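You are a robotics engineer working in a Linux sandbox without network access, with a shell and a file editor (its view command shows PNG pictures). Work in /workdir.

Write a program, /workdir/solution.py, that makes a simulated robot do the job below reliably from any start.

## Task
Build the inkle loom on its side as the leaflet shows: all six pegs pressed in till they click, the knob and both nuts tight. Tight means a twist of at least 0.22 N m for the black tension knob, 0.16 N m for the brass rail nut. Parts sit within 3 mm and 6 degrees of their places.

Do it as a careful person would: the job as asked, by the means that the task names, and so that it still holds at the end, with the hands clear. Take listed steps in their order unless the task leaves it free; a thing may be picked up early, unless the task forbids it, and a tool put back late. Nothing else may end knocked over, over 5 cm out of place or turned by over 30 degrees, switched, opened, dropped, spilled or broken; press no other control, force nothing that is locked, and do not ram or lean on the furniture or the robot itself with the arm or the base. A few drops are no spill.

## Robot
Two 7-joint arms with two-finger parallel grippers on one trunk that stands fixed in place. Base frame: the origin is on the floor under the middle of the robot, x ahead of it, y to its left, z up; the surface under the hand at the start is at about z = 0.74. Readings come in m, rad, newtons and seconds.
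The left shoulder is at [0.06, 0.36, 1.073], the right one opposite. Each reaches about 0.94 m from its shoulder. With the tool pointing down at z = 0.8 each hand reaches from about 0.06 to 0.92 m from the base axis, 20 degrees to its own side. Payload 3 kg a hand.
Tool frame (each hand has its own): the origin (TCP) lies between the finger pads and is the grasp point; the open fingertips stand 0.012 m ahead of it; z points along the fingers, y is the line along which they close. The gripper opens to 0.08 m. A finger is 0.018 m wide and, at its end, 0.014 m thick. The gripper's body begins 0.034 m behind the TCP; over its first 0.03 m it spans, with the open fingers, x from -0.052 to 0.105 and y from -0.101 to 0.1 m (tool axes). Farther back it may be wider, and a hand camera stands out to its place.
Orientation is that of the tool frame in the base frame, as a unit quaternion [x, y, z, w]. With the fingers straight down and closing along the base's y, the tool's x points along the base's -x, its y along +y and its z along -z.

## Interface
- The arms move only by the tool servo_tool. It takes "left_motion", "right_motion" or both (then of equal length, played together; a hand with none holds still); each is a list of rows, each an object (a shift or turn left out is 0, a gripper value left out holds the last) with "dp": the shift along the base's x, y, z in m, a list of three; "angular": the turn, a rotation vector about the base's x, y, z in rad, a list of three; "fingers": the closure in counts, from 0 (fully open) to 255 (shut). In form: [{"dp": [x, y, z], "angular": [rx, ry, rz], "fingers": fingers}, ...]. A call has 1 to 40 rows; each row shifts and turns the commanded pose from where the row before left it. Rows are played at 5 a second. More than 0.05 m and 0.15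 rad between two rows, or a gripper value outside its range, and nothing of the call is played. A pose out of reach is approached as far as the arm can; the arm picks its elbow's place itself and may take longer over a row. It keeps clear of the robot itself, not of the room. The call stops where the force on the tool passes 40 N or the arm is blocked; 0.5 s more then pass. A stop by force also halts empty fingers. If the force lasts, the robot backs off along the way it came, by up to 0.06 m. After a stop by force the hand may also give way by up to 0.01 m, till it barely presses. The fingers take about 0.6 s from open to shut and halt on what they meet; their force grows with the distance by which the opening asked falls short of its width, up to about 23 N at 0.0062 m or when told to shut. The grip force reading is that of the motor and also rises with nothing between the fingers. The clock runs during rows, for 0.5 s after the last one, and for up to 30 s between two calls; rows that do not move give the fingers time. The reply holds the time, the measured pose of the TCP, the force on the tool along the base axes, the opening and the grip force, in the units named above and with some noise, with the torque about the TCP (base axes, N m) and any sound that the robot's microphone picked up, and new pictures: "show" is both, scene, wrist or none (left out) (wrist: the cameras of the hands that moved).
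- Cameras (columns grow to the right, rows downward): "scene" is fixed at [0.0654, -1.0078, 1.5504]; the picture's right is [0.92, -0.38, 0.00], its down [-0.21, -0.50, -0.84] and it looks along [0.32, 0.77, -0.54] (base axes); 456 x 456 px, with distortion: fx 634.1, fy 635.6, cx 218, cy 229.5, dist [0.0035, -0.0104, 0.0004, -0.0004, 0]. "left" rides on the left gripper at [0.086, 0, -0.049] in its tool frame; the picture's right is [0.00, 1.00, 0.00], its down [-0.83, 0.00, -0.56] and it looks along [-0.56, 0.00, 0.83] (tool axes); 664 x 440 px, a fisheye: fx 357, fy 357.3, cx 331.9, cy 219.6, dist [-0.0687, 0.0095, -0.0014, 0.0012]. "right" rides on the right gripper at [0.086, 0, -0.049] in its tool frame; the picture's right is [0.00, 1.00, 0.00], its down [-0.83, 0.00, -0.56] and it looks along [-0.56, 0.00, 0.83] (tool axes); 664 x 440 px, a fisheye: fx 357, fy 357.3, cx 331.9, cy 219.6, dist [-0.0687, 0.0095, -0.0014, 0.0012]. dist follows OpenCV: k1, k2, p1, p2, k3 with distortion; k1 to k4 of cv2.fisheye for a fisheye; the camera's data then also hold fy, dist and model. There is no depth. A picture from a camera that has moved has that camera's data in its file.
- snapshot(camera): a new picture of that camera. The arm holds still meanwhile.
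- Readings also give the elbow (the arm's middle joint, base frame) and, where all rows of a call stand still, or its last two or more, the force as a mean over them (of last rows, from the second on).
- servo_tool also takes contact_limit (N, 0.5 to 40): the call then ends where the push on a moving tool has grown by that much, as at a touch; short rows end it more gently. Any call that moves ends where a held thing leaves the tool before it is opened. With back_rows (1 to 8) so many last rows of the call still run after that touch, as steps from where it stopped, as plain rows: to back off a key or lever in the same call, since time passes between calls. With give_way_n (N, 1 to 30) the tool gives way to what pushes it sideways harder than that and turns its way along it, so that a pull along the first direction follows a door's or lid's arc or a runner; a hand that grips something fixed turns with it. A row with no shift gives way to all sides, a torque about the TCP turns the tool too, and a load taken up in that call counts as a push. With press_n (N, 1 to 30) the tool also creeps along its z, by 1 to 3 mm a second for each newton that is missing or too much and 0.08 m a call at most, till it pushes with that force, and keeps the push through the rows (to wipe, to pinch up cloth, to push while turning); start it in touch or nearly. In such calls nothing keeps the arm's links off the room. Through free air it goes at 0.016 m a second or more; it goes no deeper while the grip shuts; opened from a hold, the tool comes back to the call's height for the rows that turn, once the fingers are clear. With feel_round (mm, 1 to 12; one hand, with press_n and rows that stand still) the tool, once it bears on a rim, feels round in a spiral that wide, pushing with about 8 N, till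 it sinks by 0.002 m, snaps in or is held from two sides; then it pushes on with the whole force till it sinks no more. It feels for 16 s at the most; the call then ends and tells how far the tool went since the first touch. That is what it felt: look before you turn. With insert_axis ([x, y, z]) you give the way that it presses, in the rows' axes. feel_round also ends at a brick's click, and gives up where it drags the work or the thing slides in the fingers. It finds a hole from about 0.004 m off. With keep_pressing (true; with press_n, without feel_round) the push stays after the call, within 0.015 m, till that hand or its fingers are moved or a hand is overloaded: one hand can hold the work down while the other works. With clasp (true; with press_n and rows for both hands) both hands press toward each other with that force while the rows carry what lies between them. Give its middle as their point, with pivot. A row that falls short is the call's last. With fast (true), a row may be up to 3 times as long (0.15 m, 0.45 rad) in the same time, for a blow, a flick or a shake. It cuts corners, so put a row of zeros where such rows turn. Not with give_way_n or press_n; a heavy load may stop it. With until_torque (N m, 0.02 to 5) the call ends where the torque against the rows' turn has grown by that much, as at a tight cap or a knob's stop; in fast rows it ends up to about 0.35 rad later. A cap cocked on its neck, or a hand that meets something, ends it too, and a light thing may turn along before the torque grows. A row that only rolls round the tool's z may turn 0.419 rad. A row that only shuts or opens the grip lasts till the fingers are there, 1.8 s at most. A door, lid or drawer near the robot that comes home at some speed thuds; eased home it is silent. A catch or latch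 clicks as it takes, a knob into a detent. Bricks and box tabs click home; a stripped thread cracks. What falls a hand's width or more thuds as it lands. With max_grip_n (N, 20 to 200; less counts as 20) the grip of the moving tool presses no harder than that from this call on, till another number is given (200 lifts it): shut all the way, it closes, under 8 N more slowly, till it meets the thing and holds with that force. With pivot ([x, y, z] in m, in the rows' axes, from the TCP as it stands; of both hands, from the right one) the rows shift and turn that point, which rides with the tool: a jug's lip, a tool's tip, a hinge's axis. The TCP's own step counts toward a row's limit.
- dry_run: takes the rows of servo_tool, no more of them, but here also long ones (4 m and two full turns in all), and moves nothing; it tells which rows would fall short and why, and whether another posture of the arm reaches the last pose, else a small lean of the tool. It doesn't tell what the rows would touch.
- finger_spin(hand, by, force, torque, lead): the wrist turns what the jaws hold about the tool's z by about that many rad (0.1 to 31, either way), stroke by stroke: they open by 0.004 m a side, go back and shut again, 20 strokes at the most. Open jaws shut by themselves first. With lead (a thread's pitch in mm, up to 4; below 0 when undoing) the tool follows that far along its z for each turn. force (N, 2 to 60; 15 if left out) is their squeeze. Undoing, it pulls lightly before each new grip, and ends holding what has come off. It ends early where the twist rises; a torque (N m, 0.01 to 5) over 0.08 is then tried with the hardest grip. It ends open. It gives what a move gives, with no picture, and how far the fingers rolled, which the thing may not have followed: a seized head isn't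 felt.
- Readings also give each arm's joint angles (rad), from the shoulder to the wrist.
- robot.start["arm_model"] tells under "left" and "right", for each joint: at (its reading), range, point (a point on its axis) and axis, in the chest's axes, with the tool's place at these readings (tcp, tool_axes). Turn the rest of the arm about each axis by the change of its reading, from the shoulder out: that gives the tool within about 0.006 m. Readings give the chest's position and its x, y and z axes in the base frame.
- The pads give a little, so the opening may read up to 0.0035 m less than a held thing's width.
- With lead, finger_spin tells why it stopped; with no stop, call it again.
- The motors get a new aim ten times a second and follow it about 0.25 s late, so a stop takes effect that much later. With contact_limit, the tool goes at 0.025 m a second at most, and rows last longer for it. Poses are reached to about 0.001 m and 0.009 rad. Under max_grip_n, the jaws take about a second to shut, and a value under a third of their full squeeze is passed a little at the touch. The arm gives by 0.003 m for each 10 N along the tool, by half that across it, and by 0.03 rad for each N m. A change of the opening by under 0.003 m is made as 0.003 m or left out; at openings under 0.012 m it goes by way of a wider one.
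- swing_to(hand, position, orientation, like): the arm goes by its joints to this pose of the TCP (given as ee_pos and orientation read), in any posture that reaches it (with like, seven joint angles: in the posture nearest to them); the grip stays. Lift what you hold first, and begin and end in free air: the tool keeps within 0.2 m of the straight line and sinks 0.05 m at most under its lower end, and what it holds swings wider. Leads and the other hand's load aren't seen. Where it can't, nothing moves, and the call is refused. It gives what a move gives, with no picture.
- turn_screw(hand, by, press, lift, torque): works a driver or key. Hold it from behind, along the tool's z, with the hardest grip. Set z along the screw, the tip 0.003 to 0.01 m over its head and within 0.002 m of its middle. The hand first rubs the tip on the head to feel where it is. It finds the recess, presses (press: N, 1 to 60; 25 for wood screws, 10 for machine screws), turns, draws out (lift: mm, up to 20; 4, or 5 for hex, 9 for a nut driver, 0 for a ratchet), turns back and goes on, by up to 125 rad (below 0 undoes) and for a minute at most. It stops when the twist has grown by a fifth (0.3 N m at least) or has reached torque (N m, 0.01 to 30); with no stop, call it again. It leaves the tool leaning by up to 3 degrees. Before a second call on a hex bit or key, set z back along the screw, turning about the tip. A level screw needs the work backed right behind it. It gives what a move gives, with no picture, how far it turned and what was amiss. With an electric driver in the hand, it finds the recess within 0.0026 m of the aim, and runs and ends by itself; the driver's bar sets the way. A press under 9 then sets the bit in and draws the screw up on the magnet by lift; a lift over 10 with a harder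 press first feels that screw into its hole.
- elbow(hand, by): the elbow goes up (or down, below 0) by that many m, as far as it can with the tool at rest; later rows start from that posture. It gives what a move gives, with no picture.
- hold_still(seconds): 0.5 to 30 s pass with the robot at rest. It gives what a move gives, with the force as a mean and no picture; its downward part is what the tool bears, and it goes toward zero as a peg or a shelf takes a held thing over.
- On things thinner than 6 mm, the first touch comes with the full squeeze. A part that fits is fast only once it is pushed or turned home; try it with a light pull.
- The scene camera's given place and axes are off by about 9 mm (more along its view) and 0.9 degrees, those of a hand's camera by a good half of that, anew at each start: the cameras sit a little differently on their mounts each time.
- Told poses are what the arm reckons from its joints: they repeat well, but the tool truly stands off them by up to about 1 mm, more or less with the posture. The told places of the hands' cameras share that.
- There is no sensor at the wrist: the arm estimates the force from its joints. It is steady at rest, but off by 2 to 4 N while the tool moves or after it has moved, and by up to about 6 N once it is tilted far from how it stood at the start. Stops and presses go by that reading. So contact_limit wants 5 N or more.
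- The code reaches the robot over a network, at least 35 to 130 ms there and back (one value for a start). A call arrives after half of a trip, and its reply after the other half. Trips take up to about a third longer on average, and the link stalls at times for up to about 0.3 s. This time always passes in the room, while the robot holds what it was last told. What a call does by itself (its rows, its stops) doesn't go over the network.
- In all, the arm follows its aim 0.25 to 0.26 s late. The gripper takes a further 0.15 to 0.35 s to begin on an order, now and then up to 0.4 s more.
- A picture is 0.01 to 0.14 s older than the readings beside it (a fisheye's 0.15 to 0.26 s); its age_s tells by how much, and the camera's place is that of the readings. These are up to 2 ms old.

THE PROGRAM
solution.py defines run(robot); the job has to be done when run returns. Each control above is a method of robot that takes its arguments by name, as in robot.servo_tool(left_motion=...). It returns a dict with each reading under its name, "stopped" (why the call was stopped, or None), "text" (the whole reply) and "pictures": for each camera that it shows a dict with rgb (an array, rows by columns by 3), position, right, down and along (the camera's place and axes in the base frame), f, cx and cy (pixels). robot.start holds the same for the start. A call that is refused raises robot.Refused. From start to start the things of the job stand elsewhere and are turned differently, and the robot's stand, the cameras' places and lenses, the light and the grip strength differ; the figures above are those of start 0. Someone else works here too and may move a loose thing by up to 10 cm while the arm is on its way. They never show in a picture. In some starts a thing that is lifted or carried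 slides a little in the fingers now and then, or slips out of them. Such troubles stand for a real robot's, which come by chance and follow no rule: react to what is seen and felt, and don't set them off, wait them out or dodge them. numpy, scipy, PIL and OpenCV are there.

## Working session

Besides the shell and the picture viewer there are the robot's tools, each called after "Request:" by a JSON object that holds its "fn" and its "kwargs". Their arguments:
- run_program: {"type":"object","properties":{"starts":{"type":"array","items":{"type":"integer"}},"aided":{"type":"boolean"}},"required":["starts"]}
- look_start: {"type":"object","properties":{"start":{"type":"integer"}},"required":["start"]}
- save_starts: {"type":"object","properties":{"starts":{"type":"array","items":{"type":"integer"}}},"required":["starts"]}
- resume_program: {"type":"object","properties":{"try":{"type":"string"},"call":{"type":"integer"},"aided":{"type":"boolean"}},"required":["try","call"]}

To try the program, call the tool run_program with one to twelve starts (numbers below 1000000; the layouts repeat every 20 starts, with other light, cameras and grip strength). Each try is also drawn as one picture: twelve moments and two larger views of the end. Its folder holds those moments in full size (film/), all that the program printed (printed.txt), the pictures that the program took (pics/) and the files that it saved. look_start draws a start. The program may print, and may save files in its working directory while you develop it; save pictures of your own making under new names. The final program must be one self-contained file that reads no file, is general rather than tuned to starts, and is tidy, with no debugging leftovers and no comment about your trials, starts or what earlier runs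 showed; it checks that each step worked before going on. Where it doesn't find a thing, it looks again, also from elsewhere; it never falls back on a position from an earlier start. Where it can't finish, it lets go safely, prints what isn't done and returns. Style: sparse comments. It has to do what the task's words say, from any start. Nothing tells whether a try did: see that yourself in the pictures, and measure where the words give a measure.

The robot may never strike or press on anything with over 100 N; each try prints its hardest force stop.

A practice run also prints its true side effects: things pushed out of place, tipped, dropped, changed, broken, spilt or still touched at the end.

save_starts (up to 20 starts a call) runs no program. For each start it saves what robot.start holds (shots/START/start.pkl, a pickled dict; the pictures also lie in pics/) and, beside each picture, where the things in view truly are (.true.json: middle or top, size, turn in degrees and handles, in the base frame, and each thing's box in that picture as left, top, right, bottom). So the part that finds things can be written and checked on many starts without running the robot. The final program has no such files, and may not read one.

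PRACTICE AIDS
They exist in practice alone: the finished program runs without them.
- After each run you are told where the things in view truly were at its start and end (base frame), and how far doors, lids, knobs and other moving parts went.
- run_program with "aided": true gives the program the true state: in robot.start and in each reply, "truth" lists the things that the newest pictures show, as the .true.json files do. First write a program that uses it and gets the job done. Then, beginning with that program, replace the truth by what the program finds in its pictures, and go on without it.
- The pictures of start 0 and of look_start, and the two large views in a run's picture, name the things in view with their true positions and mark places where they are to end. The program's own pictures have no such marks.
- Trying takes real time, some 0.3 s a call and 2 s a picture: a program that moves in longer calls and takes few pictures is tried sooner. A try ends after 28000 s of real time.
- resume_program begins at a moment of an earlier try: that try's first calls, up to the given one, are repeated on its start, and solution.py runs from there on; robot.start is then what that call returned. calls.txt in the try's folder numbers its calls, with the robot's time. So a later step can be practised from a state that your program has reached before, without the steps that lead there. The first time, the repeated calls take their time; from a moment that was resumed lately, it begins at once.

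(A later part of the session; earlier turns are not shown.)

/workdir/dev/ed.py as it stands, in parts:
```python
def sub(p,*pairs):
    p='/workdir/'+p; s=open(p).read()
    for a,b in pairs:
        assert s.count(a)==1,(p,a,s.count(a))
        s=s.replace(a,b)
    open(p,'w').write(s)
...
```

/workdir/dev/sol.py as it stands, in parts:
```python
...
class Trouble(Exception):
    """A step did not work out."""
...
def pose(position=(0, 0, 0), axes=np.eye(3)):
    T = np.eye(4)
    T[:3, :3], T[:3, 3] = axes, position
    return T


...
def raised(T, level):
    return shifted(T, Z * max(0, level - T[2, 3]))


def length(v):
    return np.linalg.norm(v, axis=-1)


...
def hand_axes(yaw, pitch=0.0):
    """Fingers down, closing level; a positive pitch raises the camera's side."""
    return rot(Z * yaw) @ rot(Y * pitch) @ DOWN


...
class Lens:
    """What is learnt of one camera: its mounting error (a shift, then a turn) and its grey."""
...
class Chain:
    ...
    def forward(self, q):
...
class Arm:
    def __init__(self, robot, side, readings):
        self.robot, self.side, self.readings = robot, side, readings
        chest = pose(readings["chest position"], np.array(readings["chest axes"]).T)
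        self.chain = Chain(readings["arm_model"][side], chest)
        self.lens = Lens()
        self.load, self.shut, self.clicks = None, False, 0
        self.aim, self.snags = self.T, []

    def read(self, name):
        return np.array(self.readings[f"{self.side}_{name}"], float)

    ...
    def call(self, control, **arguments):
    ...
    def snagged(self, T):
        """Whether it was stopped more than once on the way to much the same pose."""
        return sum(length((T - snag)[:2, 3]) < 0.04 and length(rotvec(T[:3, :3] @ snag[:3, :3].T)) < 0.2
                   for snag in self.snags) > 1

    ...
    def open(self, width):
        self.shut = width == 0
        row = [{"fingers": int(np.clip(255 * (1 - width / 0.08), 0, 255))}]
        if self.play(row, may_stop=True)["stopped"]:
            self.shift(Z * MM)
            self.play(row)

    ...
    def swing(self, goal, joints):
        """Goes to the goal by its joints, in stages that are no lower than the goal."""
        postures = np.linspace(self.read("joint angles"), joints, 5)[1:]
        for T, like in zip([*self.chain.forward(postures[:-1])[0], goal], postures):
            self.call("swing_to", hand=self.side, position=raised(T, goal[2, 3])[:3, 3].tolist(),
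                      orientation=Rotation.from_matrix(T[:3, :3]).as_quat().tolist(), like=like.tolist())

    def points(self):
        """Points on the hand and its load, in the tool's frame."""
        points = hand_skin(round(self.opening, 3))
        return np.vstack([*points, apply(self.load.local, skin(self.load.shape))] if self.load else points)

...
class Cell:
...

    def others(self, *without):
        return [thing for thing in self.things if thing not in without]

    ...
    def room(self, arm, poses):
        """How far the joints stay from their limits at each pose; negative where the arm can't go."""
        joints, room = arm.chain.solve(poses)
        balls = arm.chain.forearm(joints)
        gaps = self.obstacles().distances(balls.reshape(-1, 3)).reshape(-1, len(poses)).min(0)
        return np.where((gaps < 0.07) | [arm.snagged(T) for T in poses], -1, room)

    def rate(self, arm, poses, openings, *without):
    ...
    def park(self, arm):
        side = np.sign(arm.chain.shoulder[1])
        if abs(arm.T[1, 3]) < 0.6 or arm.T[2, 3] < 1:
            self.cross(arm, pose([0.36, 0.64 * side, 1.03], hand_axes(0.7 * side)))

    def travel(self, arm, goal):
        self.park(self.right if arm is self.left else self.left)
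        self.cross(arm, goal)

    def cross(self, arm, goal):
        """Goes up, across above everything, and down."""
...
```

```bash
cd /workdir; cat src/7_job.py
```

```text
# ---------------------------------------------------------------- handling parts

YAWS = np.radians(np.arange(0, 360, 15))
PITCHES = (0, -0.2, 0.25, -0.4, 0.5, -0.55, 0.65, 0.78, 0.9)
LIFTS = np.array([4, 5.5, 7, 8.5, 10, 11.5, 13]) * MM
ABOUT_FACE, UPSIDE_DOWN = pose(axes=rot(Z * np.pi)), pose(axes=DOWN)
# Heights in mm of a part's origin over the frame: where it meets its seat, and where it ends.
Seat = namedtuple("Seat", "at entry home")
# local is the part's pose in the tool's frame; lean is the hand's tilt at which it would stand upright.
Grasp = namedtuple("Grasp", "arm hand local lean merit")


def girth(part):
    return 2 * part.shape.solids[0].half[1]


def gape(part, margin=MARGIN):
    return girth(part) + max(6.5 * margin, 5 * MM)


def stroke(part, margin=MARGIN):
    return girth(part), gape(part, margin)


def nearest_pitch(lean):
    return np.clip(lean, min(PITCHES), max(PITCHES))


def rise(hand):
    """The steepest way up in the plane of the fingers."""
    return unit(Z - hand[2, 1] * hand[:3, 1])


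def upright(local, axes, point):
    """The hand's pose, turned as little as may be from the axes, that holds a part upright at the point."""
    axes = turn_onto(axes @ local[:3, 2], Z) @ axes
    return pose(point - axes @ local[:3, 3], axes)


def round_grips(part):
    """Ways to take a round part: the lean, the part's pose and the hand's poses."""
    either_way = part.shape in (WASHER, SLEEVE)
    for T in (part.T, part.T @ UPSIDE_DOWN)[:1 + either_way]:
        axis = T[:3, 2]
        if either_way and axis[2] < -0.1:
            continue
        heights = {PEG: [-10], SLEEVE: [25]} if axis[2] > 0.7 else {PEG: [-14, -28, -42, -56, -70], SLEEVE: [15]}
        sides = [YAWS] if length(axis[:2]) < 0.01 else [[heading(axis)], [heading(-axis)]]
        for height, yaws in product(heights.get(part.shape, [0]), sides):
            tilt = np.arctan2(axis @ rot(Z * yaws[0])[:, 0], axis[2])
            for pitch in {*PITCHES, nearest_pitch(tilt).round(3)} if height > -20 else PITCHES[:3]:
                yield wrap(pitch - tilt), T, [pose(apply(T, Z * height * MM), hand_axes(yaw, pitch)) for yaw in yaws]


def rail_grips(rail):
    """Ways to take the rail; a grip off its middle counts as a lean, too."""
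    T = rail.T if rail.axis[2] > 0 else rail.T @ UPSIDE_DOWN
    roll = np.arcsin(T[2, 1])
    for offset, lean in product(np.arange(0, 125, 5) * MM, np.arange(0, max(abs(roll) - 0.05, 0.01), 0.08)):
        middle = T @ pose(axes=rot(-X * np.copysign(lean, roll)))
        yield lean + 4 * offset, T, [middle @ turn @ pose(side * offset * X) @ UPSIDE_DOWN
                                     for turn, side in product((pose(), ABOUT_FACE), (-1, 1))]


def grips(part):
    return sorted(rail_grips(part) if part.shape is RAIL else round_grips(part), key=lambda way: abs(way[0]))


def awkwardness(grasp):
    return abs(grasp.lean - nearest_pitch(grasp.lean)) + 0.2 * abs(grasp.lean) - 0.3 * grasp.merit


class Handler(Bench):
    """Picks parts up and sets them down."""

    def seated(self, seat, height):
        return self.frame.T @ pose(np.array([*seat.at, height]) * MM)

    def height(self, part):
        return (part.position[2] - self.frame.position[2]) / MM

    def seat_pose(self, arm, part, local, seat):
        """The best pose for putting the part on its seat, and its merit."""
        T = self.seated(seat, max(seat.home, seat.entry - 25))
        if part is self.rail:
            poses = [T @ inverse(local), T @ ABOUT_FACE @ inverse(local)]
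        else:
            poses = [upright(local, hand_axes(yaw), T[:3, 3]) for yaw in YAWS]
        merit = self.rate(arm, poses, stroke(part), part)
        best = np.argmax([m + (m > 0) * 0.1 * (1 + T[:3, 1] @ arm.T[:3, 1]) for m, T in zip(merit, poses)])
        return poses[best], merit[best]

    def grasps(self, part):
        """Each arm's best grasp, in one list for each lean, the least lean first."""
        highest = {WASHER: 13, RAIL: 10}.get(part.shape, 11.5) * MM
        for lean, T, hands in grips(part):
            found = []
            for arm in self.arms:
                for lift in LIFTS[(LIFTS <= highest) & (LIFTS * abs(hands[0][2, 0]) < 6.5 * MM)]:
                    poses = [shifted(hand, rise(hand) * lift) for hand in hands]
                    merit = self.rate(arm, poses, stroke(part, self.margin), part)
                    if merit.max() > 0:
                        hand = poses[merit.argmax()]
                        merit = min(merit.max(), 1) - 80 * lift - length(part.position - arm.chain.shoulder)
                        found.append(Grasp(arm, hand, inverse(hand) @ T, lean, merit))
                        break
            yield found

    def fetch(self, part, seat):
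        """Takes the part in a grasp from which it can go on its seat, setting it down between if need be."""
        if part.parent in self.arms:
            if part.shape is not PEG or self.seat_pose(part.parent, part, part.local, seat)[1] > 0:
                return part.parent
            self.lay(part.parent, seat)
        for _ in range(6):
            if part.parent is None:
                self.find(part)
            options = []
            for grasps in self.grasps(part):
                options += grasps
                fitting = [grasp for grasp in grasps
                           if part.shape not in THREADS or (part.axis[2] > 0.9999 and abs(grasp.lean) < 0.01)]
                merits = [self.seat_pose(grasp.arm, part, grasp.local, seat)[1] for grasp in fitting]
                ranked = [(grasp.merit + min(merit, 1), grasp) for grasp, merit in zip(fitting, merits) if merit > 0]
                if ranked:
                    return self.pick(part, max(ranked, key=lambda pair: pair[0])[1])
            if options and part is not self.rail:
                self.lay(self.pick(part, min(options, key=awkwardness)), seat)
            else:
                self.make_room(part)
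        raise Trouble(f"the {part.shape.name} won't stand upright")

    def pick(self, part, grasp):
        arm, hand, up, others = grasp.arm, grasp.hand, rise(grasp.hand), self.others(part)
        part.put(hand @ grasp.local, part.parent)
        arm.open(gape(part, self.margin))
        facing = wrap(heading(np.cross(hand[:3, 1], Z)) - heading(part.position - arm.chain.shoulder))
        yaw = facing - np.copysign(np.pi / 2, facing)
        side = self.look(arm, part.position, *((0.23, yaw, 0.4) if part is self.rail else (0.16, yaw, -0.1)))
        in_holder = part.parent is self.holder
        if in_holder:
            self.sight(self.holder, side)
        self.travel(arm, shifted(part.T @ inverse(grasp.local), up * 0.055))
        views = [side, self.snap(arm)]
        if in_holder:
            self.sight(self.holder, views[1])
        hand, seen = part.T @ inverse(grasp.local), part.copy()
        turn = (0, 0, 2) if part is self.rail else (2, 2, 2) if abs(part.axis[2]) < 0.9999 else (0, 0, 0)
        fit(seen, views, others, (3, 3, 3, *turn), (10, 6, 4, 2))
        if (max if in_holder else min)(quality(seen, view, others) for view in views) < 0.15:
            raise Trouble(f"the {part.shape.name} is not where it was")
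        self.raise_out(seen)
        slew = rot(Z * rotvec(seen.T[:3, :3] @ part.T[:3, :3].T)[2])
        hand = pose(hand[:3, 3] + seen.position - part.position, slew @ hand[:3, :3])
        part.put(seen.T, part.parent)
        above = shifted(hand, up * 0.014)
        arm.creep(above)
        arm.settle(above)
        shallow = part is self.washer and grasp.local[2, 3] > 0.008
        if arm.lower(0.018 if shallow else 0.014, 0.0015 if shallow else 0.003, up):
            hand = shifted(hand, up * ((arm.T - hand)[:3, 3] @ up + 0.5 * MM))
        elif shallow:
            hand = shifted(hand, up * min(0, 11.3 * MM - grasp.local[2, 3]))
        for _ in range(4):
            arm.settle(hand)
            local = inverse(arm.T) @ part.T
            arm.open(0)
            excess = arm.opening - girth(part)
            # The washer's thin rim sinks into the pads; a wider reading means that they hold its rest.
            if -4 * MM < excess < (-0.4 if part is self.washer else 2.5) * MM:
                break
            arm.open(gape(part, self.margin))
            hand = shifted(hand, up * (MM if excess > -4 * MM else -MM))
        else:
            raise Trouble(f"the fingers missed the {part.shape.name}")
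        self.taken_from = Thing(part.shape, part.local, part.parent)
        long_way = local[:3, 0 if part is self.rail else 2]
        local = pose(local[:3, 3] * [1, 0, 1], turn_onto(long_way, long_way * [1, 0, 1]) @ local[:3, :3])
        arm.load = part.put(arm.T @ local, arm)
        arm.shift(Z * 0.025, 0.006)
        return arm

    def release(self, arm, parent=None):
        part, arm.load = arm.load, None
        part.put(part.T, parent)
        arm.open(gape(part))

    def set_down(self, arm, goal, parent=None):
        self.travel(arm, shifted(goal, Z * 0.015))
        arm.settle(shifted(goal, Z * 0.015))
        if arm.lower(0.0195, 0.003):
            arm.shift(Z * MM)
        self.release(arm, parent)
        arm.shift(Z * 0.04, 0.01)

    def put_back(self, arm):
        if arm.load:
            self.set_down(arm, self.taken_from.T @ inverse(arm.load.local), self.taken_from.parent)

    def free_spots(self, arm, users):
        """Spots on the board for the load, the most roomy and easily reached first."""
        spots = apply(self.board.T, list(product(np.arange(-0.06, 0.13, 0.02), np.arange(-0.33, 0.34, 0.02), [0])))
        free = Scene(self.others(self.floor, arm.load)).distances(spots + 0.005 * Z).min(0)
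        far = np.max([np.min([length((spots - user.chain.shoulder)[:, :2]) for user in group], 0)
                      for group in (users, [arm])], 0)
        away = np.minimum(length(spots - self.taken_from.position), 0.06)
        cost = 0.5 * np.maximum(far - 0.68, 0) - np.minimum(free, 0.09) - 0.3 * away
        return [tuple(spot) for spot in spots[np.argsort(cost)[:120:4]]]

    def lay(self, arm, seat):
        """Sets the load down where an arm that gets to its seat can take it again: upright, or else on its side."""
        part, straight = arm.load, shifted(UPSIDE_DOWN, Z * LIFTS[0])
        users = [user for user in self.arms if self.seat_pose(user, part, straight, seat)[1] > 0] or self.arms

        @lru_cache
        def handy(spot):
            hands = [pose(spot + 0.016 * Z, hand_axes(yaw)) for yaw in YAWS]
            return max(self.rate(user, hands, stroke(part)).max() for user in users)

        lean = np.arctan2(part.local[0, 2], -part.local[2, 2])
        limit = {PEG: -1, SLEEVE: 0.2}.get(part.shape, np.pi)
        tilts = [(wrap(pitch - lean), pitch) for pitch in {*PITCHES, nearest_pitch(lean)}]
        tilts.sort(key=lambda pair: abs(pair[0]) if abs(pair[0]) < limit else 1 + abs(abs(pair[0]) - np.pi / 2))
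        for (tilt, pitch), least, spot in product(tilts[:5], (0.9, 0), self.free_spots(arm, users)):
            if handy(spot) < least:
                continue
            poses = []
            for yaw in YAWS:
                axes = hand_axes(yaw, pitch)
                points = apply(part.local, skin(part.shape)) @ axes.T
                poses.append(pose(spot - np.array([*points.mean(0)[:2], points[:, 2].min() - 3.5 * MM]), axes))
            merit = self.rate(arm, poses, stroke(part))
            if abs(tilt) > 0.45:
                ends = np.array([(T @ part.local)[:3, 2] for T in poses])
                merit = np.where(merit > 0, merit + 0.5 + 0.5 * ends @ unit(arm.chain.shoulder - spot), -1)
            if merit.max() > 0:
                return self.set_down(arm, poses[merit.argmax()])
        raise Trouble(f"there is no room to set the {part.shape.name} down")

    def make_room(self, part):
        """Slides the frame away from a part that lies too close to it for the hand."""
        here, loom = self.frame.T, [thing for thing in self.things if self.frame in (thing, thing.parent)]
        around, beams = Scene(self.others(self.floor, part, *loom)), skin(Shape("beams", FRAME.solids[:4]), 0.012)
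        points = apply(part.T, skin(part.shape, 0.02))
        loose = np.array([thing.position for thing in self.small if thing not in loom] + [part.position])
        tight = min(around.clearance(apply(here, beams)), 0.008) - MM
        touching = min(Scene([self.frame]).clearance(points), 0) - 0.004
        hands = np.array([shifted(hand, rise(hand) * LIFTS[-1]) for _, _, hands in grips(part) for hand in hands])
        usable = np.max([self.rate(arm, hands, stroke(part, self.margin), part, *loom) for arm in self.arms], 0) > 0
        if not usable.any() and self.rail not in (part, *loom) and Scene([self.rail]).clearance(points) < 0.025:
            return self.shift_rail(part)
        hull = np.vstack([skin(finger_shape(gape(part, self.margin)), 0.015), skin(GRIPPER, 0.018)])
        hulls, built = [apply(hand, hull[hull[:, 2] > -0.115]) for hand in hands[usable][:48:2]], Scene(loom)

        def moved(motion):
            middle = apply(here, LOOM.solids[0].centre)
            return pose(middle + [*motion[:2], 0], rot(Z * motion[2])) @ pose(-middle) @ here

        def free(T):
            on_board = abs(apply(inverse(self.board.T) @ T, LOOM.solids[0].centre)[:2]) < [0.09, 0.24]
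            return (on_board.all() and around.clearance(apply(T, beams)) > tight
                    and Scene([Thing(FRAME, T)]).clearance(points) > touching)

        def spare(T):
            return max([built.clearance(apply(here @ inverse(T), hull), 0.02) for hull in hulls], default=0)

        def cost(motion):
            room = np.minimum(Scene([Thing(LOOM, moved(motion))]).distances(loose), 0.07).sum()
            return 0.02 * length(motion * [1, 1, 0.3]) - 0.1 * room - spare(moved(motion))

        least = max(spare(here) + 3 * MM, 5 * MM) if part.bottom < FRAME_Z - 5 * MM else np.inf
        motions = np.mgrid[-0.1:0.11:0.01, -0.16:0.17:0.02, -0.45:0.46:0.075].reshape(3, -1).T
        for motion in sorted([m for m in motions if free(moved(m)) and spare(moved(m)) > least], key=cost):
            way = [moved(motion * share) for share in np.linspace(0, 1, 31)]
            if all(free(T) for T in way[3::3]):
                holds = [self.handhold(arm, way[::10], loom) for arm in self.arms]
                if all(hold is not None for hold in holds):
                    return self.slide(way, holds)
        raise Trouble(f"the fingers can't get at the {part.shape.name}")

    def shift_rail(self, part):
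        """Lays the rail a little farther from a part that lies against it."""
        self.find_rail()
        rail, across = self.rail, unit(self.rail.T[:3, 1] * [1, 1, 0])
        away = 0.025 * across * np.sign(across @ (rail.position - part.position))
        clear = self.obstacles(rail).clearance(apply(shifted(rail.T, away + 0.012 * Z), skin(RAIL))) > 0
        for grasp in chain(*self.grasps(rail)) if clear and self.within(rail.position + 2 * away) else ():
< truncated lines 288-289 >
... stroke(rail), rail)[0] > 0:
                return self.set_down(self.pick(rail, grasp), goal)
        raise Trouble(f"the rail can't be moved away from the {part.shape.name}")

    def handhold(self, arm, way, loom):
        """A pose, in the frame's axes, from which the hand can lead its end by the post or by the rail."""
        end = np.sign(self.frame.T[1, 0] * arm.chain.shoulder[1])
        x, z, yaws = (130, POST_TOP + 9, (0, np.pi)) if self.rail in loom else (160, POST_TOP - 5, YAWS)
        for pitch in (0, 0.25, -0.25):
            holds = [pose(np.array([end * x, 0, z]) * MM, hand_axes(yaw, pitch)) for yaw in yaws]
            merit = np.min([self.rate(arm, [T @ hold for hold in holds], (0.045,), *loom) for T in way], 0)
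            if merit.max() > 0:
                return holds[merit.argmax()]

    def slide(self, way, holds):
        for arm, hold in zip(self.arms, holds):
            arm.open(0.045)
            (self.travel if arm is self.left else self.cross)(arm, shifted(self.frame.T @ hold, Z * 0.04))
            self.sight(self.frame, self.snap(arm))
            arm.creep(self.frame.T @ hold)
            arm.settle(self.frame.T @ hold)
        for arm in self.arms:
            arm.open(0)
        rows = {arm.side + "_motion": arm.rows([T @ inverse(way[0]) @ arm.T for T in way[1:]]) for arm in self.arms}
        self.left.call("servo_tool", contact_limit=25, **rows)
        self.frame.put(min(way, key=lambda T: length((T @ holds[0] - self.left.T)[:3, 3])))
        for arm in self.arms:
            arm.open(0.045)
        self.find_plate(self.frame)


# ---------------------------------------------------------------- the job

# Where to try next, in mm along the hand's x and y, when a part has missed its seat.
SEARCH = [(0, 0), (0, 0), (1.3, 0), (-1.3, 0), (0, 1.3), (0, -1.3), (2.6, 0), (-2.6, 0),
          (1.5, 1.5), (-1.5, -1.5), (1.5, -1.5), (-1.5, 1.5)]
SLIDES = (0, 2.5, 5, 7.5)
TRIES = 10
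THREADS = {KNOB: (1.25, 0.28), NUT: (1.0, 0.2)}


class Job(Handler):
    def sight_load(self, arm, view, slack, drops=(0,)):
        """Follows the held part, which may have slid in the fingers; slack counts in its own axes."""
        part = arm.load
        seen = Thing(part.shape, pose(), part.copy())
        starts = [shifted(part.T, -Z * drop * MM) for drop in drops]
        if fit_best(seen, starts, [view], self.others(part), slack, (12, 7, 4, 2), lead=0.15) > 0.2:
            part.put(seen.T, arm)

    def sight_peg(self, arm, hand):
        """Follows the held peg close to this pose, but where the green board lies behind it rather than wood."""
        scene = Scene([self.board, *self.others(self.floor, arm.load)])
        halo = apply(arm.load.local, skin(Shape("halo", [rod(28, (-96, -35), "plain")]), 0.008)) - CAMERA
        hand = raised(hand, SAFE_Z + 0.095)
        shifts = sorted(np.mgrid[-0.2:0.21:0.025, -0.2:0.21:0.025, 0:1].reshape(3, -1).T, key=length)
        goals = [shifted(hand, by) for by in shifts]
        green = [np.mean(scene.cast(apply(T, CAMERA), unit(halo @ T[:3, :3].T))[1] == "green") for T in goals]
        usable = self.room(arm, goals) > 0.18
        self.travel(arm, goals[np.argmax(green - length(shifts) + usable)])
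        self.sight_load(arm, self.snap(arm), (0.5, 0.5, 1, 2.5, 2.5, 0), SLIDES)

    def approach(self, arm, seat):
        hand, merit = self.seat_pose(arm, arm.load, arm.load.local, seat)
        if merit < 0:
            raise Trouble(f"the {arm.load.shape.name} can't get to its seat in this grasp")
        if arm.load.shape is PEG:
            self.sight_peg(arm, hand)
        self.travel(arm, shifted(hand, Z * (seat.entry + 22 - max(seat.home, seat.entry - 25)) * MM))

    def engage(self, arm, seat):
        """Brings a round part over its seat and lowers it until it has entered."""
        part, clicks = arm.load, arm.clicks
        is_peg, hover = part.shape is PEG, 8 if part.shape is PEG else 4
        for k, (x, y) in enumerate(SEARCH):
            if k == 0 or is_peg:
                self.approach(arm, seat)
                view = self.snap(arm)
            if k < 2 and not is_peg:
                self.sight_load(arm, view, (0.4 + 0.3 * k, 0.4 + 0.3 * k, 0.8, 1.5, 1.5, 0), (0,) if k else SLIDES)
            self.sight(self.frame, view)
            across = unit(arm.T[:3, 1] * [1, 1, 0])
            point = self.seated(seat, seat.entry + hover)[:3, 3] + (x * np.cross(across, Z) + y * across) * MM
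            goal = upright(part.local, arm.T[:3, :3], point)
            arm.creep(goal)
            arm.settle(goal, apply(part.local, Z * skin(part.shape)[:, 2].min()))
            bears = arm.lower((hover + 7 + 3 * is_peg) * MM)
            # In its hole a peg yields to a push; beside the hole it does not.
            if is_peg and (arm.clicks > clicks or not bears or arm.press(14) > 0.8 * MM):
                return
            if self.height(part) < seat.entry - 4:
                return
            if k == 0 and not is_peg:
                part.put(shifted(part.T, Z * MM * (seat.entry - self.height(part))), arm)
            arm.shift(Z * MM * hover)
            view = self.snap(arm)
            try:
                self.sight(self.frame, view)
            except Trouble:
                # The frame has come up with the part, so the part is on it after all.
                arm.lower(hover * MM)
                return
        if is_peg:
            self.lay(arm, seat)
        raise Trouble(f"the {part.shape.name} does not find its seat")

    def engage_rail(self, arm, seat):
        """Lowers the rail onto both studs. An end that misses tips it in the fingers, which shows."""
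        rail, slack, hung = self.rail, (0.1, 0.5, 3, 0, 3, 0.5), np.ones(2)
        self.approach(arm, seat)
        for x, y in SEARCH[1:]:
            view = self.snap(arm)
            self.sight_load(arm, view, slack, SLIDES)
            self.sight(self.frame, view)
            T = self.seated(seat, seat.entry + 4)
            if T[:3, 0] @ rail.T[:3, 0] < 0:
                T = T @ ABOUT_FACE
            aside = y * hung
            nudge = pose(np.array([x, aside.mean(), 0]) * MM, rot(Z * (aside[1] - aside[0]) / (2 * STUDS[1][0])))
            goal = T @ nudge @ inverse(rail.local)
            arm.creep(goal)
            arm.settle(goal, rail.local[:3, 3], 0.002)
            arm.lower(0.011)
            self.sight_load(arm, self.snap(arm), slack)
            ends = apply(inverse(self.frame.T) @ rail.T, np.array([(*at, 0) for at in STUDS]) * MM)[:, 2] / MM
            hung = ends > seat.entry - 3
            if not hung.any():
                return
            arm.shift(Z * 0.025, 0.008)
        raise Trouble("the rail does not find its studs")

    def gauge(self, part, seat, view, least=0.25):
        """How many mm above its home the part stands on its seat, or None if it is not seen there."""
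        self.sight(self.frame, view)
        seen = Thing(part.shape, pose(), self.frame)
        starts = [self.seated(seat, height) for height in np.arange(seat.home, min(seat.entry, seat.home + 13), 3)]
        slack = {PEG: (1.5, 1.5, 3, 2, 2, 0), RAIL: (0.4, 0.4, 3, 1, 3, 0.2)}.get(part.shape, (0.4, 0.4, 3, 1, 1, 0))
        if fit_best(seen, starts, [view], self.others(part), slack, (6, 4, 2)) > least:
            part.put(seen.T, self.frame)
            return self.height(part) - seat.home

    def inspect(self, arm, part, seat):
        arm.shift(Z * 0.05, 0.015)
        gap = self.gauge(part, seat, self.snap(arm))
        for yaw in (-0.9, 0.9):
            if gap is None:
                gap = self.gauge(part, seat, self.look(arm, self.seated(seat, seat.home)[:3, 3], 0.18, yaw, 0.1))
        if gap is None:
            part.put(pose([*part.position[:2], BOARD_Z]))
            raise Trouble(f"the {part.shape.name} is not on its seat")
        return gap

    def straddle(self, part, seat, openings, above):
        """Puts a hand over a part that is on its seat, the TCP so many mm above the part's origin."""
        poses = [pose(part.position + Z * above * MM, hand_axes(yaw)) for yaw in YAWS]
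        merits = [(self.rate(arm, poses, openings, part), arm) for arm in self.arms]
        merit, arm = max(merits, key=lambda pair: pair[0].max())
        if merit.max() < 0:
            raise Trouble(f"no hand gets at the {part.shape.name}")
        goal = poses[merit.argmax()]
        arm.open(max(openings))
        self.travel(arm, shifted(goal, Z * 0.04))
        self.gauge(part, seat, self.snap(arm))
        goal[:2, 3] = part.position[:2]
        arm.creep(goal)
        arm.settle(goal)
        return arm

    def press_in(self, peg, seat):
        """Presses a peg home in the grip or, if that does not make it click, with the fingertips."""
        clicks = self.left.clicks + self.right.clicks
        if peg.parent is not self.frame:
            arm = self.fetch(peg, seat)
            self.engage(arm, seat)
            if self.left.clicks + self.right.clicks == clicks:
                arm.press(17)
            self.release(arm, self.frame)
            arm.shift(Z * 0.03)
        if self.left.clicks + self.right.clicks == clicks:
            arm = self.straddle(peg, seat, (0,), 20)
            if not arm.lower(0.012 + (self.height(peg) - seat.home) * MM):
                peg.put(pose([*peg.position[:2], BOARD_Z]))
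                raise Trouble("the peg is not in its hole")
            arm.press(32)
            gap = arm.T[2, 3] - 0.012 - self.seated(seat, seat.home)[2, 3]
            arm.shift(Z * 0.03)
            if self.left.clicks + self.right.clicks == clicks and gap > 1.5 * MM:
                raise Trouble("the peg is not home")

    def slip_on(self, part, seat):
        if part.parent is self.frame and self.height(part) < seat.home + 2:
            return
        arm = self.fetch(part, seat)
        (self.engage_rail if part is self.rail else self.engage)(arm, seat)
        drops = np.arange(0, self.height(part) - seat.home + 4, 2) * MM
        free = self.rate(arm, [shifted(arm.T, -Z * drop) for drop in drops], stroke(part), part) > 0
        arm.lower(drops[np.cumprod(free).sum() - 1] * free[0], 0.003)
        if self.height(part) > seat.entry - (5 if part is self.rail else 15):
            raise Trouble(f"the {part.shape.name} sticks on its way down")
        self.release(arm, self.frame)
        if self.inspect(arm, part, seat) > 2:
            raise Trouble(f"the {part.shape.name} is not home")

    def screw_on(self, part, seat):
        lead, torque = THREADS[part.shape]
        if part.parent is self.frame:
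            arm = self.straddle(part, seat, stroke(part), 4)
        else:
            arm = self.fetch(part, seat)
            self.engage(arm, seat)
            arm.lower(0.006)
            arm.load = None
            part.put(part.T, self.frame)
        for _ in range(8):
            stopped = arm.call("finger_spin", hand=arm.side, by=4 * np.pi, lead=lead, torque=torque)["stopped"]
            gap = self.gauge(part, seat, self.snap(arm))
            if gap is None:
                break
            arm.settle(pose(self.seated(seat, seat.home + gap + 4)[:3, 3], turn_onto(arm.T[:3, 2], -Z) @ arm.T[:3, :3]))
            if stopped and gap < 1.5:
                self.tighten(arm, part, seat)
                if self.inspect(arm, part, seat) < 2:
                    return
                break
        self.inspect(arm, part, seat)
        raise Trouble(f"the {part.shape.name} is not tight")

    def tighten(self, arm, part, seat):
        """Turns on with the hardest grip until the frame turns along or the fingers must have slipped."""
        centre, start = self.seated(seat, 0)[:3, 3], heading(self.frame.T[:3, 0])
        rolls = [pose(centre, rot(-Z * turn)) @ pose(-centre) for turn in (0.04, 0.08)]
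        arm.open(0)
        with suppress(Trouble):
            for _ in range(8):
                arm.play([{"angular": [0, 0, -0.02]}] * 4)
                self.sight(self.frame, self.snap(arm), *[roll @ self.frame.T for roll in rolls])
                if abs(wrap(heading(self.frame.T[:3, 0]) - start)) > 0.04:
                    break
        arm.open(gape(part))

    def steps(self):
        holes = sorted(HOLES, key=lambda at: -length(self.seated(Seat(at, 0, 0), 0)[:3, 3] - self.left.chain.shoulder))
        return [*[(self.press_in, peg, Seat(at, 91, 80)) for peg, at in zip(self.pegs, holes)],
                (self.slip_on, self.washer, Seat(BOLT, BOLT_TIP + 1.5, 1.5)),
                (self.slip_on, self.sleeve, Seat(BOLT, BOLT_TIP + 35, 38)),
                (self.screw_on, self.knob, Seat(BOLT, BOLT_TIP + 11.5, 84.5)),
                (self.slip_on, self.rail, Seat((0, 0), STUD_TIP + 6, POST_TOP + 6)),
                *[(self.screw_on, nut, Seat(at, STUD_TIP + 11.5, POST_TOP + 23.5))
                  for nut, at in zip(self.nuts, STUDS)]]

    def recover(self, part, seat):
        """Sees where things are now. A load is put back, unless it is a peg or it was the frame that had moved."""
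        before = self.seated(seat, 0)
        self.find_plate(self.frame)
        for arm in self.arms:
            if not arm.load:
                arm.open(0.06)
        if part.shape is not PEG and length((self.seated(seat, 0) - before)[:3, 3]) < 0.005:
            for arm in self.arms:
                self.put_back(arm)
        spot = self.seated(seat, seat.home)[:3, 3]
        if part.parent in (None, self.frame) and length((part.position - spot)[:2]) < 0.02:
            views = [self.look(self.nearest(spot), spot, 0.2, yaw, 0.1) for yaw in (-0.9, 0.9)]
            if None in [self.gauge(part, seat, view, 0.35) for view in views]:
                part.put(pose([*spot[:2], BOARD_Z]))
        if part.shape is PEG and part.parent not in self.arms:
            self.count_pegs()

    def attempt(self, step, *task):
        for count in range(TRIES):
            self.margin = MARGIN * 0.8 ** count
            try:
                if count and task:
                    self.recover(*task)
                return step(*task)
            except self.mishaps as trouble:
                if count == TRIES - 1:
                    raise
                print(f"Trying again, as {trouble}.")

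    def build(self):
        todo = [*self.pegs, self.washer, self.sleeve, self.knob, self.rail, *self.nuts]
        try:
            self.attempt(self.survey)
            for step, part, seat in self.steps():
                self.attempt(step, part, seat)
                part.put(self.seated(seat, seat.home), self.frame)
                todo.remove(part)
            print("The loom is built.")
        except self.mishaps as trouble:
            print(f"Giving up, as {trouble}. Not done: {', '.join(part.shape.name for part in todo)}.")
        for action, arm in product((self.put_back, self.put_back, self.park), self.arms):
            with suppress(*self.mishaps):
                action(arm)


def run(robot):
    Job(robot).build()
```

```bash
cd /workdir; grep -l "other arm" runs/*/log.txt | head -30; grep -h -B3 "other arm" runs/039_start166/log.txt | cut -c1-300 | head -20; grep -h "DRY" runs/03[5-9]*/log.txt runs/040*/log.txt | sed -E 's/.*\(row [0-9]+: ([^;]*);.*/\1/' | sort | uniq -c; cat src/1_base.py
```

```text
runs/039_start166/log.txt
runs/040_start179/log.txt
    #439 servo_tool right [368.6 278.7 835.2] F [-0.8, -1.6, 1.6] Tz 0.1 w 0.0178 
 engage right (130, 82) [#440 p49 t513]
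  sight_peg right [#440 p49 t513]
    DRY right hand would fall short: row 4 (row 4: the arm would meet the other arm; short by 0.014 m and 0.0 rad; no clear posture reaches the last pose from here; it does with the tool turned by [0.0, 0.262
     10 the arm would meet the other arm
"""Builds the inkle loom: six pegs, washer, sleeve, knob, rail and two nuts."""
from collections import namedtuple
from contextlib import suppress
from dataclasses import dataclass
from functools import lru_cache
from itertools import chain, combinations, cycle, product

import cv2
import numpy as np
from scipy.spatial.transform import Rotation

MM = 0.001
X, Y, Z = np.eye(3)
DOWN = np.diag([-1.0, 1.0, -1.0])
BOARD_Z, FRAME_Z, RAIL_Z = 0.75, 0.769, 0.861
LOW_Z, SAFE_Z = 0.855, 0.895


class Trouble(Exception):
    """A step did not work out."""


# ---------------------------------------------------------------- geometry

def rot(vector):
    return Rotation.from_rotvec(vector).as_matrix()


def rotvec(matrix):
    return Rotation.from_matrix(matrix).as_rotvec()


def pose(position=(0, 0, 0), axes=np.eye(3)):
    T = np.eye(4)
    T[:3, :3], T[:3, 3] = axes, position
    return T


def inverse(T):
    return pose(-T[:3, 3] @ T[:3, :3], T[:3, :3].T)


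def apply(T, points):
    return np.asarray(points) @ T[:3, :3].T + T[:3, 3]


def shifted(T, by):
    return pose(T[:3, 3] + by, T[:3, :3])


def raised(T, level):
    return shifted(T, Z * max(0, level - T[2, 3]))


def length(v):
    return np.linalg.norm(v, axis=-1)


def unit(v):
    return v / (length(v)[..., None] + 1e-12)


def angle(a, b):
    return np.arctan2(length(np.cross(a, b)), np.dot(a, b))


def wrap(a):
    return (a + np.pi) % (2 * np.pi) - np.pi


def heading(v):
    return np.arctan2(v[1], v[0])


def turn_onto(a, b):
    """The smallest rotation that lays direction a along b."""
    axis = np.cross(a, b)
    return rot(unit(axis if length(axis) > 1e-9 else X) * angle(a, b))


def hand_axes(yaw, pitch=0.0):
    """Fingers down, closing level; a positive pitch raises the camera's side."""
    return rot(Z * yaw) @ rot(Y * pitch) @ DOWN
```

View /workdir/start0/pics/000_scene.png

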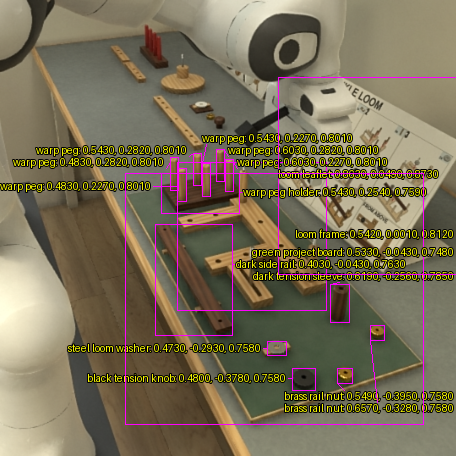

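```bash
cd /workdir; cp -r src src_040; cd dev; cat > e50.py <<'EOF'
from ed import *
sub('src/5_cell.py',
('''    def others(self, *without):
''','''    def partner(self, arm):
        return self.right if arm is self.left else self.left

    def others(self, *without):
'''),
('''        return np.where((gaps < 0.07) | [arm.snagged(T) for T in poses], -1, room)
''','''        hands = np.array([balls[0], [T[:3, 3] for T in poses]])
        apart = length((hands - self.partner(arm).parked[:3, 3])[..., :2]).min(0)
        return np.where((gaps < 0.07) | (apart < 0.29) | [arm.snagged(T) for T in poses], -1, room)
'''),
('''        side = np.sign(arm.chain.shoulder[1])
        if abs(arm.T[1, 3]) < 0.6 or arm.T[2, 3] < 1:
            self.cross(arm, pose([0.36, 0.64 * side, 1.03], hand_axes(0.7 * side)))
''','''        if abs(arm.T[1, 3]) < 0.6 or arm.T[2, 3] < 1:
            self.cross(arm, arm.parked)
'''),
('''        self.park(self.right if arm is self.left else self.left)
''','''        self.park(self.partner(arm))
'''))
sub('src/4_arm.py',
('''        self.lens = Lens()
''','''        outward = np.sign(self.chain.shoulder[1])
        self.parked = pose([0.36, 0.64 * outward, 1.03], hand_axes(0.7 * outward))
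        self.lens = Lens()
'''),
('''        for T, like in zip([*self.chain.forward(postures[:-1])[0], goal], postures):
            self.call("swing_to", hand=self.side, position=raised(T, goal[2, 3])[:3, 3].tolist(),
                      orientation=Rotation.from_matrix(T[:3, :3]).as_quat().tolist(), like=like.tolist())
''','''        try:
            for T, like in zip([*self.chain.forward(postures[:-1])[0], goal], postures):
                self.call("swing_to", hand=self.side, position=raised(T, goal[2, 3])[:3, 3].tolist(),
                          orientation=Rotation.from_matrix(T[:3, :3]).as_quat().tolist(), like=like.tolist())
        except self.robot.Refused:
            self.snags += [self.aim, self.aim]
            raise Trouble(f"the {self.side} arm finds no way there")
'''),
('''Whether it was stopped more than once on the way to much the same pose.''','''Whether it has failed more than once to get to much the same pose.'''))
EOF
python e50.py; cd ..; ./build.sh; awk 'length>120' dev/sol.py; cat dev/stub.py; sed -n 1,200p dev/drive.py | grep -n "Refused"; cp dev/stub.py solution.py; python -c "
import ast;ast.parse(open('dev/sol.py').read())"
```

```text
import sys; sys.path.insert(0,'/workdir/dev')
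from drive import *
def run(robot): drive(robot)
17:    def __init__(s,robot): s.r=robot; s.start=robot.start; s.Refused=robot.Refused
```

Request:
{"fn": "run_program", "kwargs": {"starts": [179,199,193,203], "aided": true}}

```text
start 179: the program ran to its end; ended at 1911 s after 1154 calls; force stops 0; side effects: none; picture: runs/041_start179/film.png
truly, at the start (base frame, m): loom frame middle [0.521, -0.023, 0.812], turned -90.0 degrees; steel loom washer middle [0.425, -0.273, 0.758], turned -90.0 degrees; dark tension sleeve middle [0.487, -0.285, 0.785], turned -76.0 degrees; dark side rail middle [0.361, -0.047, 0.763], turned 81.0 degrees; warp peg middle [0.435, 0.302, 0.801], turned -90.0 degrees; warp peg middle [0.435, 0.247, 0.801], turned -90.0 degrees; warp peg middle [0.495, 0.302, 0.801], turned -90.0 degrees; warp peg middle [0.495, 0.247, 0.801], turned -90.0 degrees; warp peg middle [0.555, 0.302, 0.801], turned -90.0 degrees; warp peg middle [0.555, 0.247, 0.801], turned -90.0 degrees; black tension knob middle [0.596, -0.417, 0.748], turned -179.0 degrees; brass rail nut middle [0.416, -0.426, 0.748], turned -146.0 degrees; brass rail nut middle [0.576, -0.356, 0.758], turned -154.0 degrees; warp peg holder middle [0.495, 0.274, 0.759], turned -90.0 degrees; green project board middle [0.485, -0.023, 0.748], turned -90.0 degrees; loom leaflet middle [0.806, -0.146, 0.873], turned -82.0 degrees
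truly, at the end (base frame, m): loom frame middle [0.512, -0.024, 0.812], turned -95.0 degrees; steel loom washer middle [0.565, 0.097, 0.77], turned -96.0 degrees; dark tension sleeve middle [0.564, 0.096, 0.807], turned -82.0 degrees; dark side rail middle [0.44, -0.018, 0.855], turned 85.0 degrees; warp peg middle [0.589, 0.004, 0.803], turned -95.0 degrees; warp peg middle [0.573, -0.16, 0.803], turned -80.0 degrees; warp peg middle [0.526, 0.01, 0.803], turned -96.0 degrees; warp peg middle [0.511, -0.155, 0.802], turned -95.0 degrees; warp peg middle [0.444, 0.017, 0.803], turned -110.0 degrees; warp peg middle [0.435, -0.082, 0.803], turned -95.0 degrees; black tension knob middle [0.565, 0.097, 0.85], turned 145.0 degrees; brass rail nut middle [0.426, -0.177, 0.869], turned -37.0 degrees; brass rail nut middle [0.456, 0.142, 0.869], turned 166.0 degrees
Trying again, as the nut is not where it was.
Trying again, as the nut slipped out of the fingers.
The loom is built.

start 199: the program ran to its end; ended at 1693 s after 1048 calls; force stops 0; side effects: none; picture: runs/041_start199/film.png
truly, at the start (base frame, m): loom frame middle [0.521, -0.023, 0.812], turned -90.0 degrees; steel loom washer middle [0.425, -0.273, 0.758], turned -90.0 degrees; dark tension sleeve middle [0.487, -0.285, 0.785], turned -76.0 degrees; dark side rail middle [0.361, -0.047, 0.763], turned 81.0 degrees; warp peg middle [0.435, 0.302, 0.801], turned -90.0 degrees; warp peg middle [0.435, 0.247, 0.801], turned -90.0 degrees; warp peg middle [0.495, 0.302, 0.801], turned -90.0 degrees; warp peg middle [0.495, 0.247, 0.801], turned -90.0 degrees; warp peg middle [0.555, 0.302, 0.801], turned -90.0 degrees; warp peg middle [0.555, 0.247, 0.801], turned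 -90.0 degrees; black tension knob middle [0.596, -0.416, 0.748], turned -179.0 degrees; brass rail nut middle [0.416, -0.426, 0.748], turned -146.0 degrees; brass rail nut middle [0.576, -0.356, 0.758], turned -154.0 degrees; loom leaflet middle [0.806, -0.146, 0.873], turned -82.0 degrees; green project board middle [0.485, -0.023, 0.748], turned -90.0 degrees; warp peg holder middle [0.495, 0.275, 0.759], turned -90.0 degrees
truly, at the end (base frame, m): loom frame middle [0.504, -0.019, 0.812], turned -95.0 degrees; steel loom washer middle [0.556, 0.103, 0.77], turned -96.0 degrees; dark tension sleeve middle [0.555, 0.102, 0.807], turned -81.0 degrees; dark side rail middle [0.433, -0.014, 0.855], turned 85.0 degrees; warp peg middle [0.58, 0.01, 0.803], turned -95.0 degrees; warp peg middle [0.567, -0.154, 0.803], turned -109.0 degrees; warp peg middle [0.518, 0.015, 0.803], turned -95.0 degrees; warp peg middle [0.504, -0.149, 0.803], turned -80.0 degrees; black tension knob middle [0.555, 0.103, 0.85], turned 149.0 degrees; brass rail nut middle [0.446, 0.147, 0.869], turned 179.0 degrees; swift arm middle [0.58, 0.692, 0.748], turned -90.0 degrees; swift knob middle [0.69, 0.617, 0.757], turned -90.0 degrees; brass collar middle [0.69, 0.687, 0.746], turned -90.0 degrees; white glide washer middle [0.69, 0.767, 0.755], turned -90.0 degrees
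The loom is built.

start 193: the program ran to its end; ended at 1761 s after 1026 calls; force stops 0; side effects: none; picture: runs/041_start193/film.png
truly, at the start (base frame, m): loom frame middle [0.571, -0.023, 0.812], turned -90.0 degrees; steel loom washer middle [0.475, -0.273, 0.758], turned -90.0 degrees; dark tension sleeve middle [0.661, -0.294, 0.785], turned 80.0 degrees; dark side rail middle [0.405, -0.023, 0.763], turned -90.0 degrees; warp peg middle [0.485, 0.302, 0.801], turned -90.0 degrees; warp peg middle [0.485, 0.247, 0.801], turned -90.0 degrees; warp peg middle [0.545, 0.302, 0.801], turned -90.0 degrees; warp peg middle [0.545, 0.247, 0.801], turned -90.0 degrees; warp peg middle [0.605, 0.302, 0.801], turned -90.0 degrees; warp peg middle [0.605, 0.247, 0.801], turned -90.0 degrees; black tension knob middle [0.519, -0.406, 0.753], turned 28.0 degrees; brass rail nut middle [0.642, -0.417, 0.752], turned -174.0 degrees; brass rail nut middle [0.531, -0.345, 0.758], turned -132.0 degrees; green project board middle [0.535, -0.023, 0.748], turned -90.0 degrees; warp peg holder middle [0.545, 0.274, 0.759], turned -90.0 degrees; loom leaflet middle [0.873, 0.058, 0.873], turned -85.0 degrees
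truly, at the end (base frame, m): loom frame middle [0.561, -0.018, 0.812], turned -95.0 degrees; steel loom washer middle [0.614, 0.103, 0.77], turned -95.0 degrees; dark tension sleeve middle [0.612, 0.103, 0.807], turned 74.0 degrees; dark side rail middle [0.49, -0.013, 0.855], turned -95.0 degrees; warp peg middle [0.637, 0.01, 0.803], turned -95.0 degrees; warp peg middle [0.623, -0.154, 0.802], turned -95.0 degrees; warp peg middle [0.575, 0.016, 0.803], turned -95.0 degrees; warp peg middle [0.56, -0.149, 0.803], turned -95.0 degrees; warp peg middle [0.493, 0.023, 0.803], turned -95.0 degrees; warp peg middle [0.484, -0.077, 0.803], turned -110.0 degrees; black tension knob middle [0.613, 0.103, 0.85], turned 122.0 degrees; brass rail nut middle [0.476, -0.171, 0.869], turned -83.0 degrees; brass rail nut middle [0.504, 0.147, 0.869], turned -157.0 degrees; swift arm middle [0.63, 0.692, 0.748], turned -90.0 degrees
The loom is built.

start 203: the program ran to its end; ended at 2063 s after 1303 calls; force stops 0; side effects: none; picture: runs/041_start203/film.png
truly, at the start (base frame, m): loom frame middle [0.468, 0.074, 0.812], turned -88.0 degrees; steel loom washer middle [0.379, -0.178, 0.758], turned -88.0 degrees; dark tension sleeve middle [0.567, -0.288, 0.785], turned -22.0 degrees; dark side rail middle [0.286, 0.138, 0.762], turned -99.0 degrees; warp peg middle [0.373, 0.397, 0.801], turned -88.0 degrees; warp peg middle [0.374, 0.342, 0.801], turned -88.0 degrees; warp peg middle [0.433, 0.398, 0.801], turned -88.0 degrees; warp peg middle [0.434, 0.343, 0.801], turned -88.0 degrees; warp peg middle [0.493, 0.4, 0.801], turned -88.0 degrees; warp peg middle [0.494, 0.345, 0.801], turned -88.0 degrees; black tension knob middle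 [0.501, -0.197, 0.758], turned -3.0 degrees; brass rail nut middle [0.385, -0.336, 0.748], turned 14.0 degrees; brass rail nut middle [0.397, -0.225, 0.758], turned -45.0 degrees; loom leaflet middle [0.765, 0.1, 0.873], turned -96.0 degrees; green project board middle [0.432, 0.073, 0.748], turned -88.0 degrees; warp peg holder middle [0.434, 0.371, 0.759], turned -88.0 degrees
truly, at the end (base frame, m): loom frame middle [0.455, 0.075, 0.812], turned -90.0 degrees; steel loom washer middle [0.498, 0.2, 0.77], turned -90.0 degrees; dark tension sleeve middle [0.496, 0.201, 0.807], turned -22.0 degrees; dark side rail middle [0.385, 0.075, 0.855], turned -90.0 degrees; warp peg middle [0.529, 0.11, 0.803], turned -76.0 degrees; warp peg middle [0.529, -0.055, 0.803], turned -90.0 degrees; warp peg middle [0.466, 0.11, 0.803], turned -91.0 degrees; warp peg middle [0.466, -0.055, 0.803], turned -90.0 degrees; warp peg middle [0.384, 0.11, 0.803], turned -106.0 degrees; warp peg middle [0.384, 0.01, 0.803], turned -77.0 degrees; black tension knob middle [0.497, 0.2, 0.85], turned -34.0 degrees; brass rail nut middle [0.384, -0.085, 0.869], turned -35.0 degrees; brass rail nut middle [0.384, 0.235, 0.869], turned -68.0 degrees; swift arm middle [0.53, 0.792, 0.748], turned -90.0 degrees; warp peg holder middle [0.434, 0.371, 0.759], turned -88.0 degrees; swift knob middle [0.64, 0.717, 0.757], turned -90.0 degrees
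Trying again, as the knob is not where it was.
Trying again, as the nut slipped out of the fingers.
The loom is built.
```

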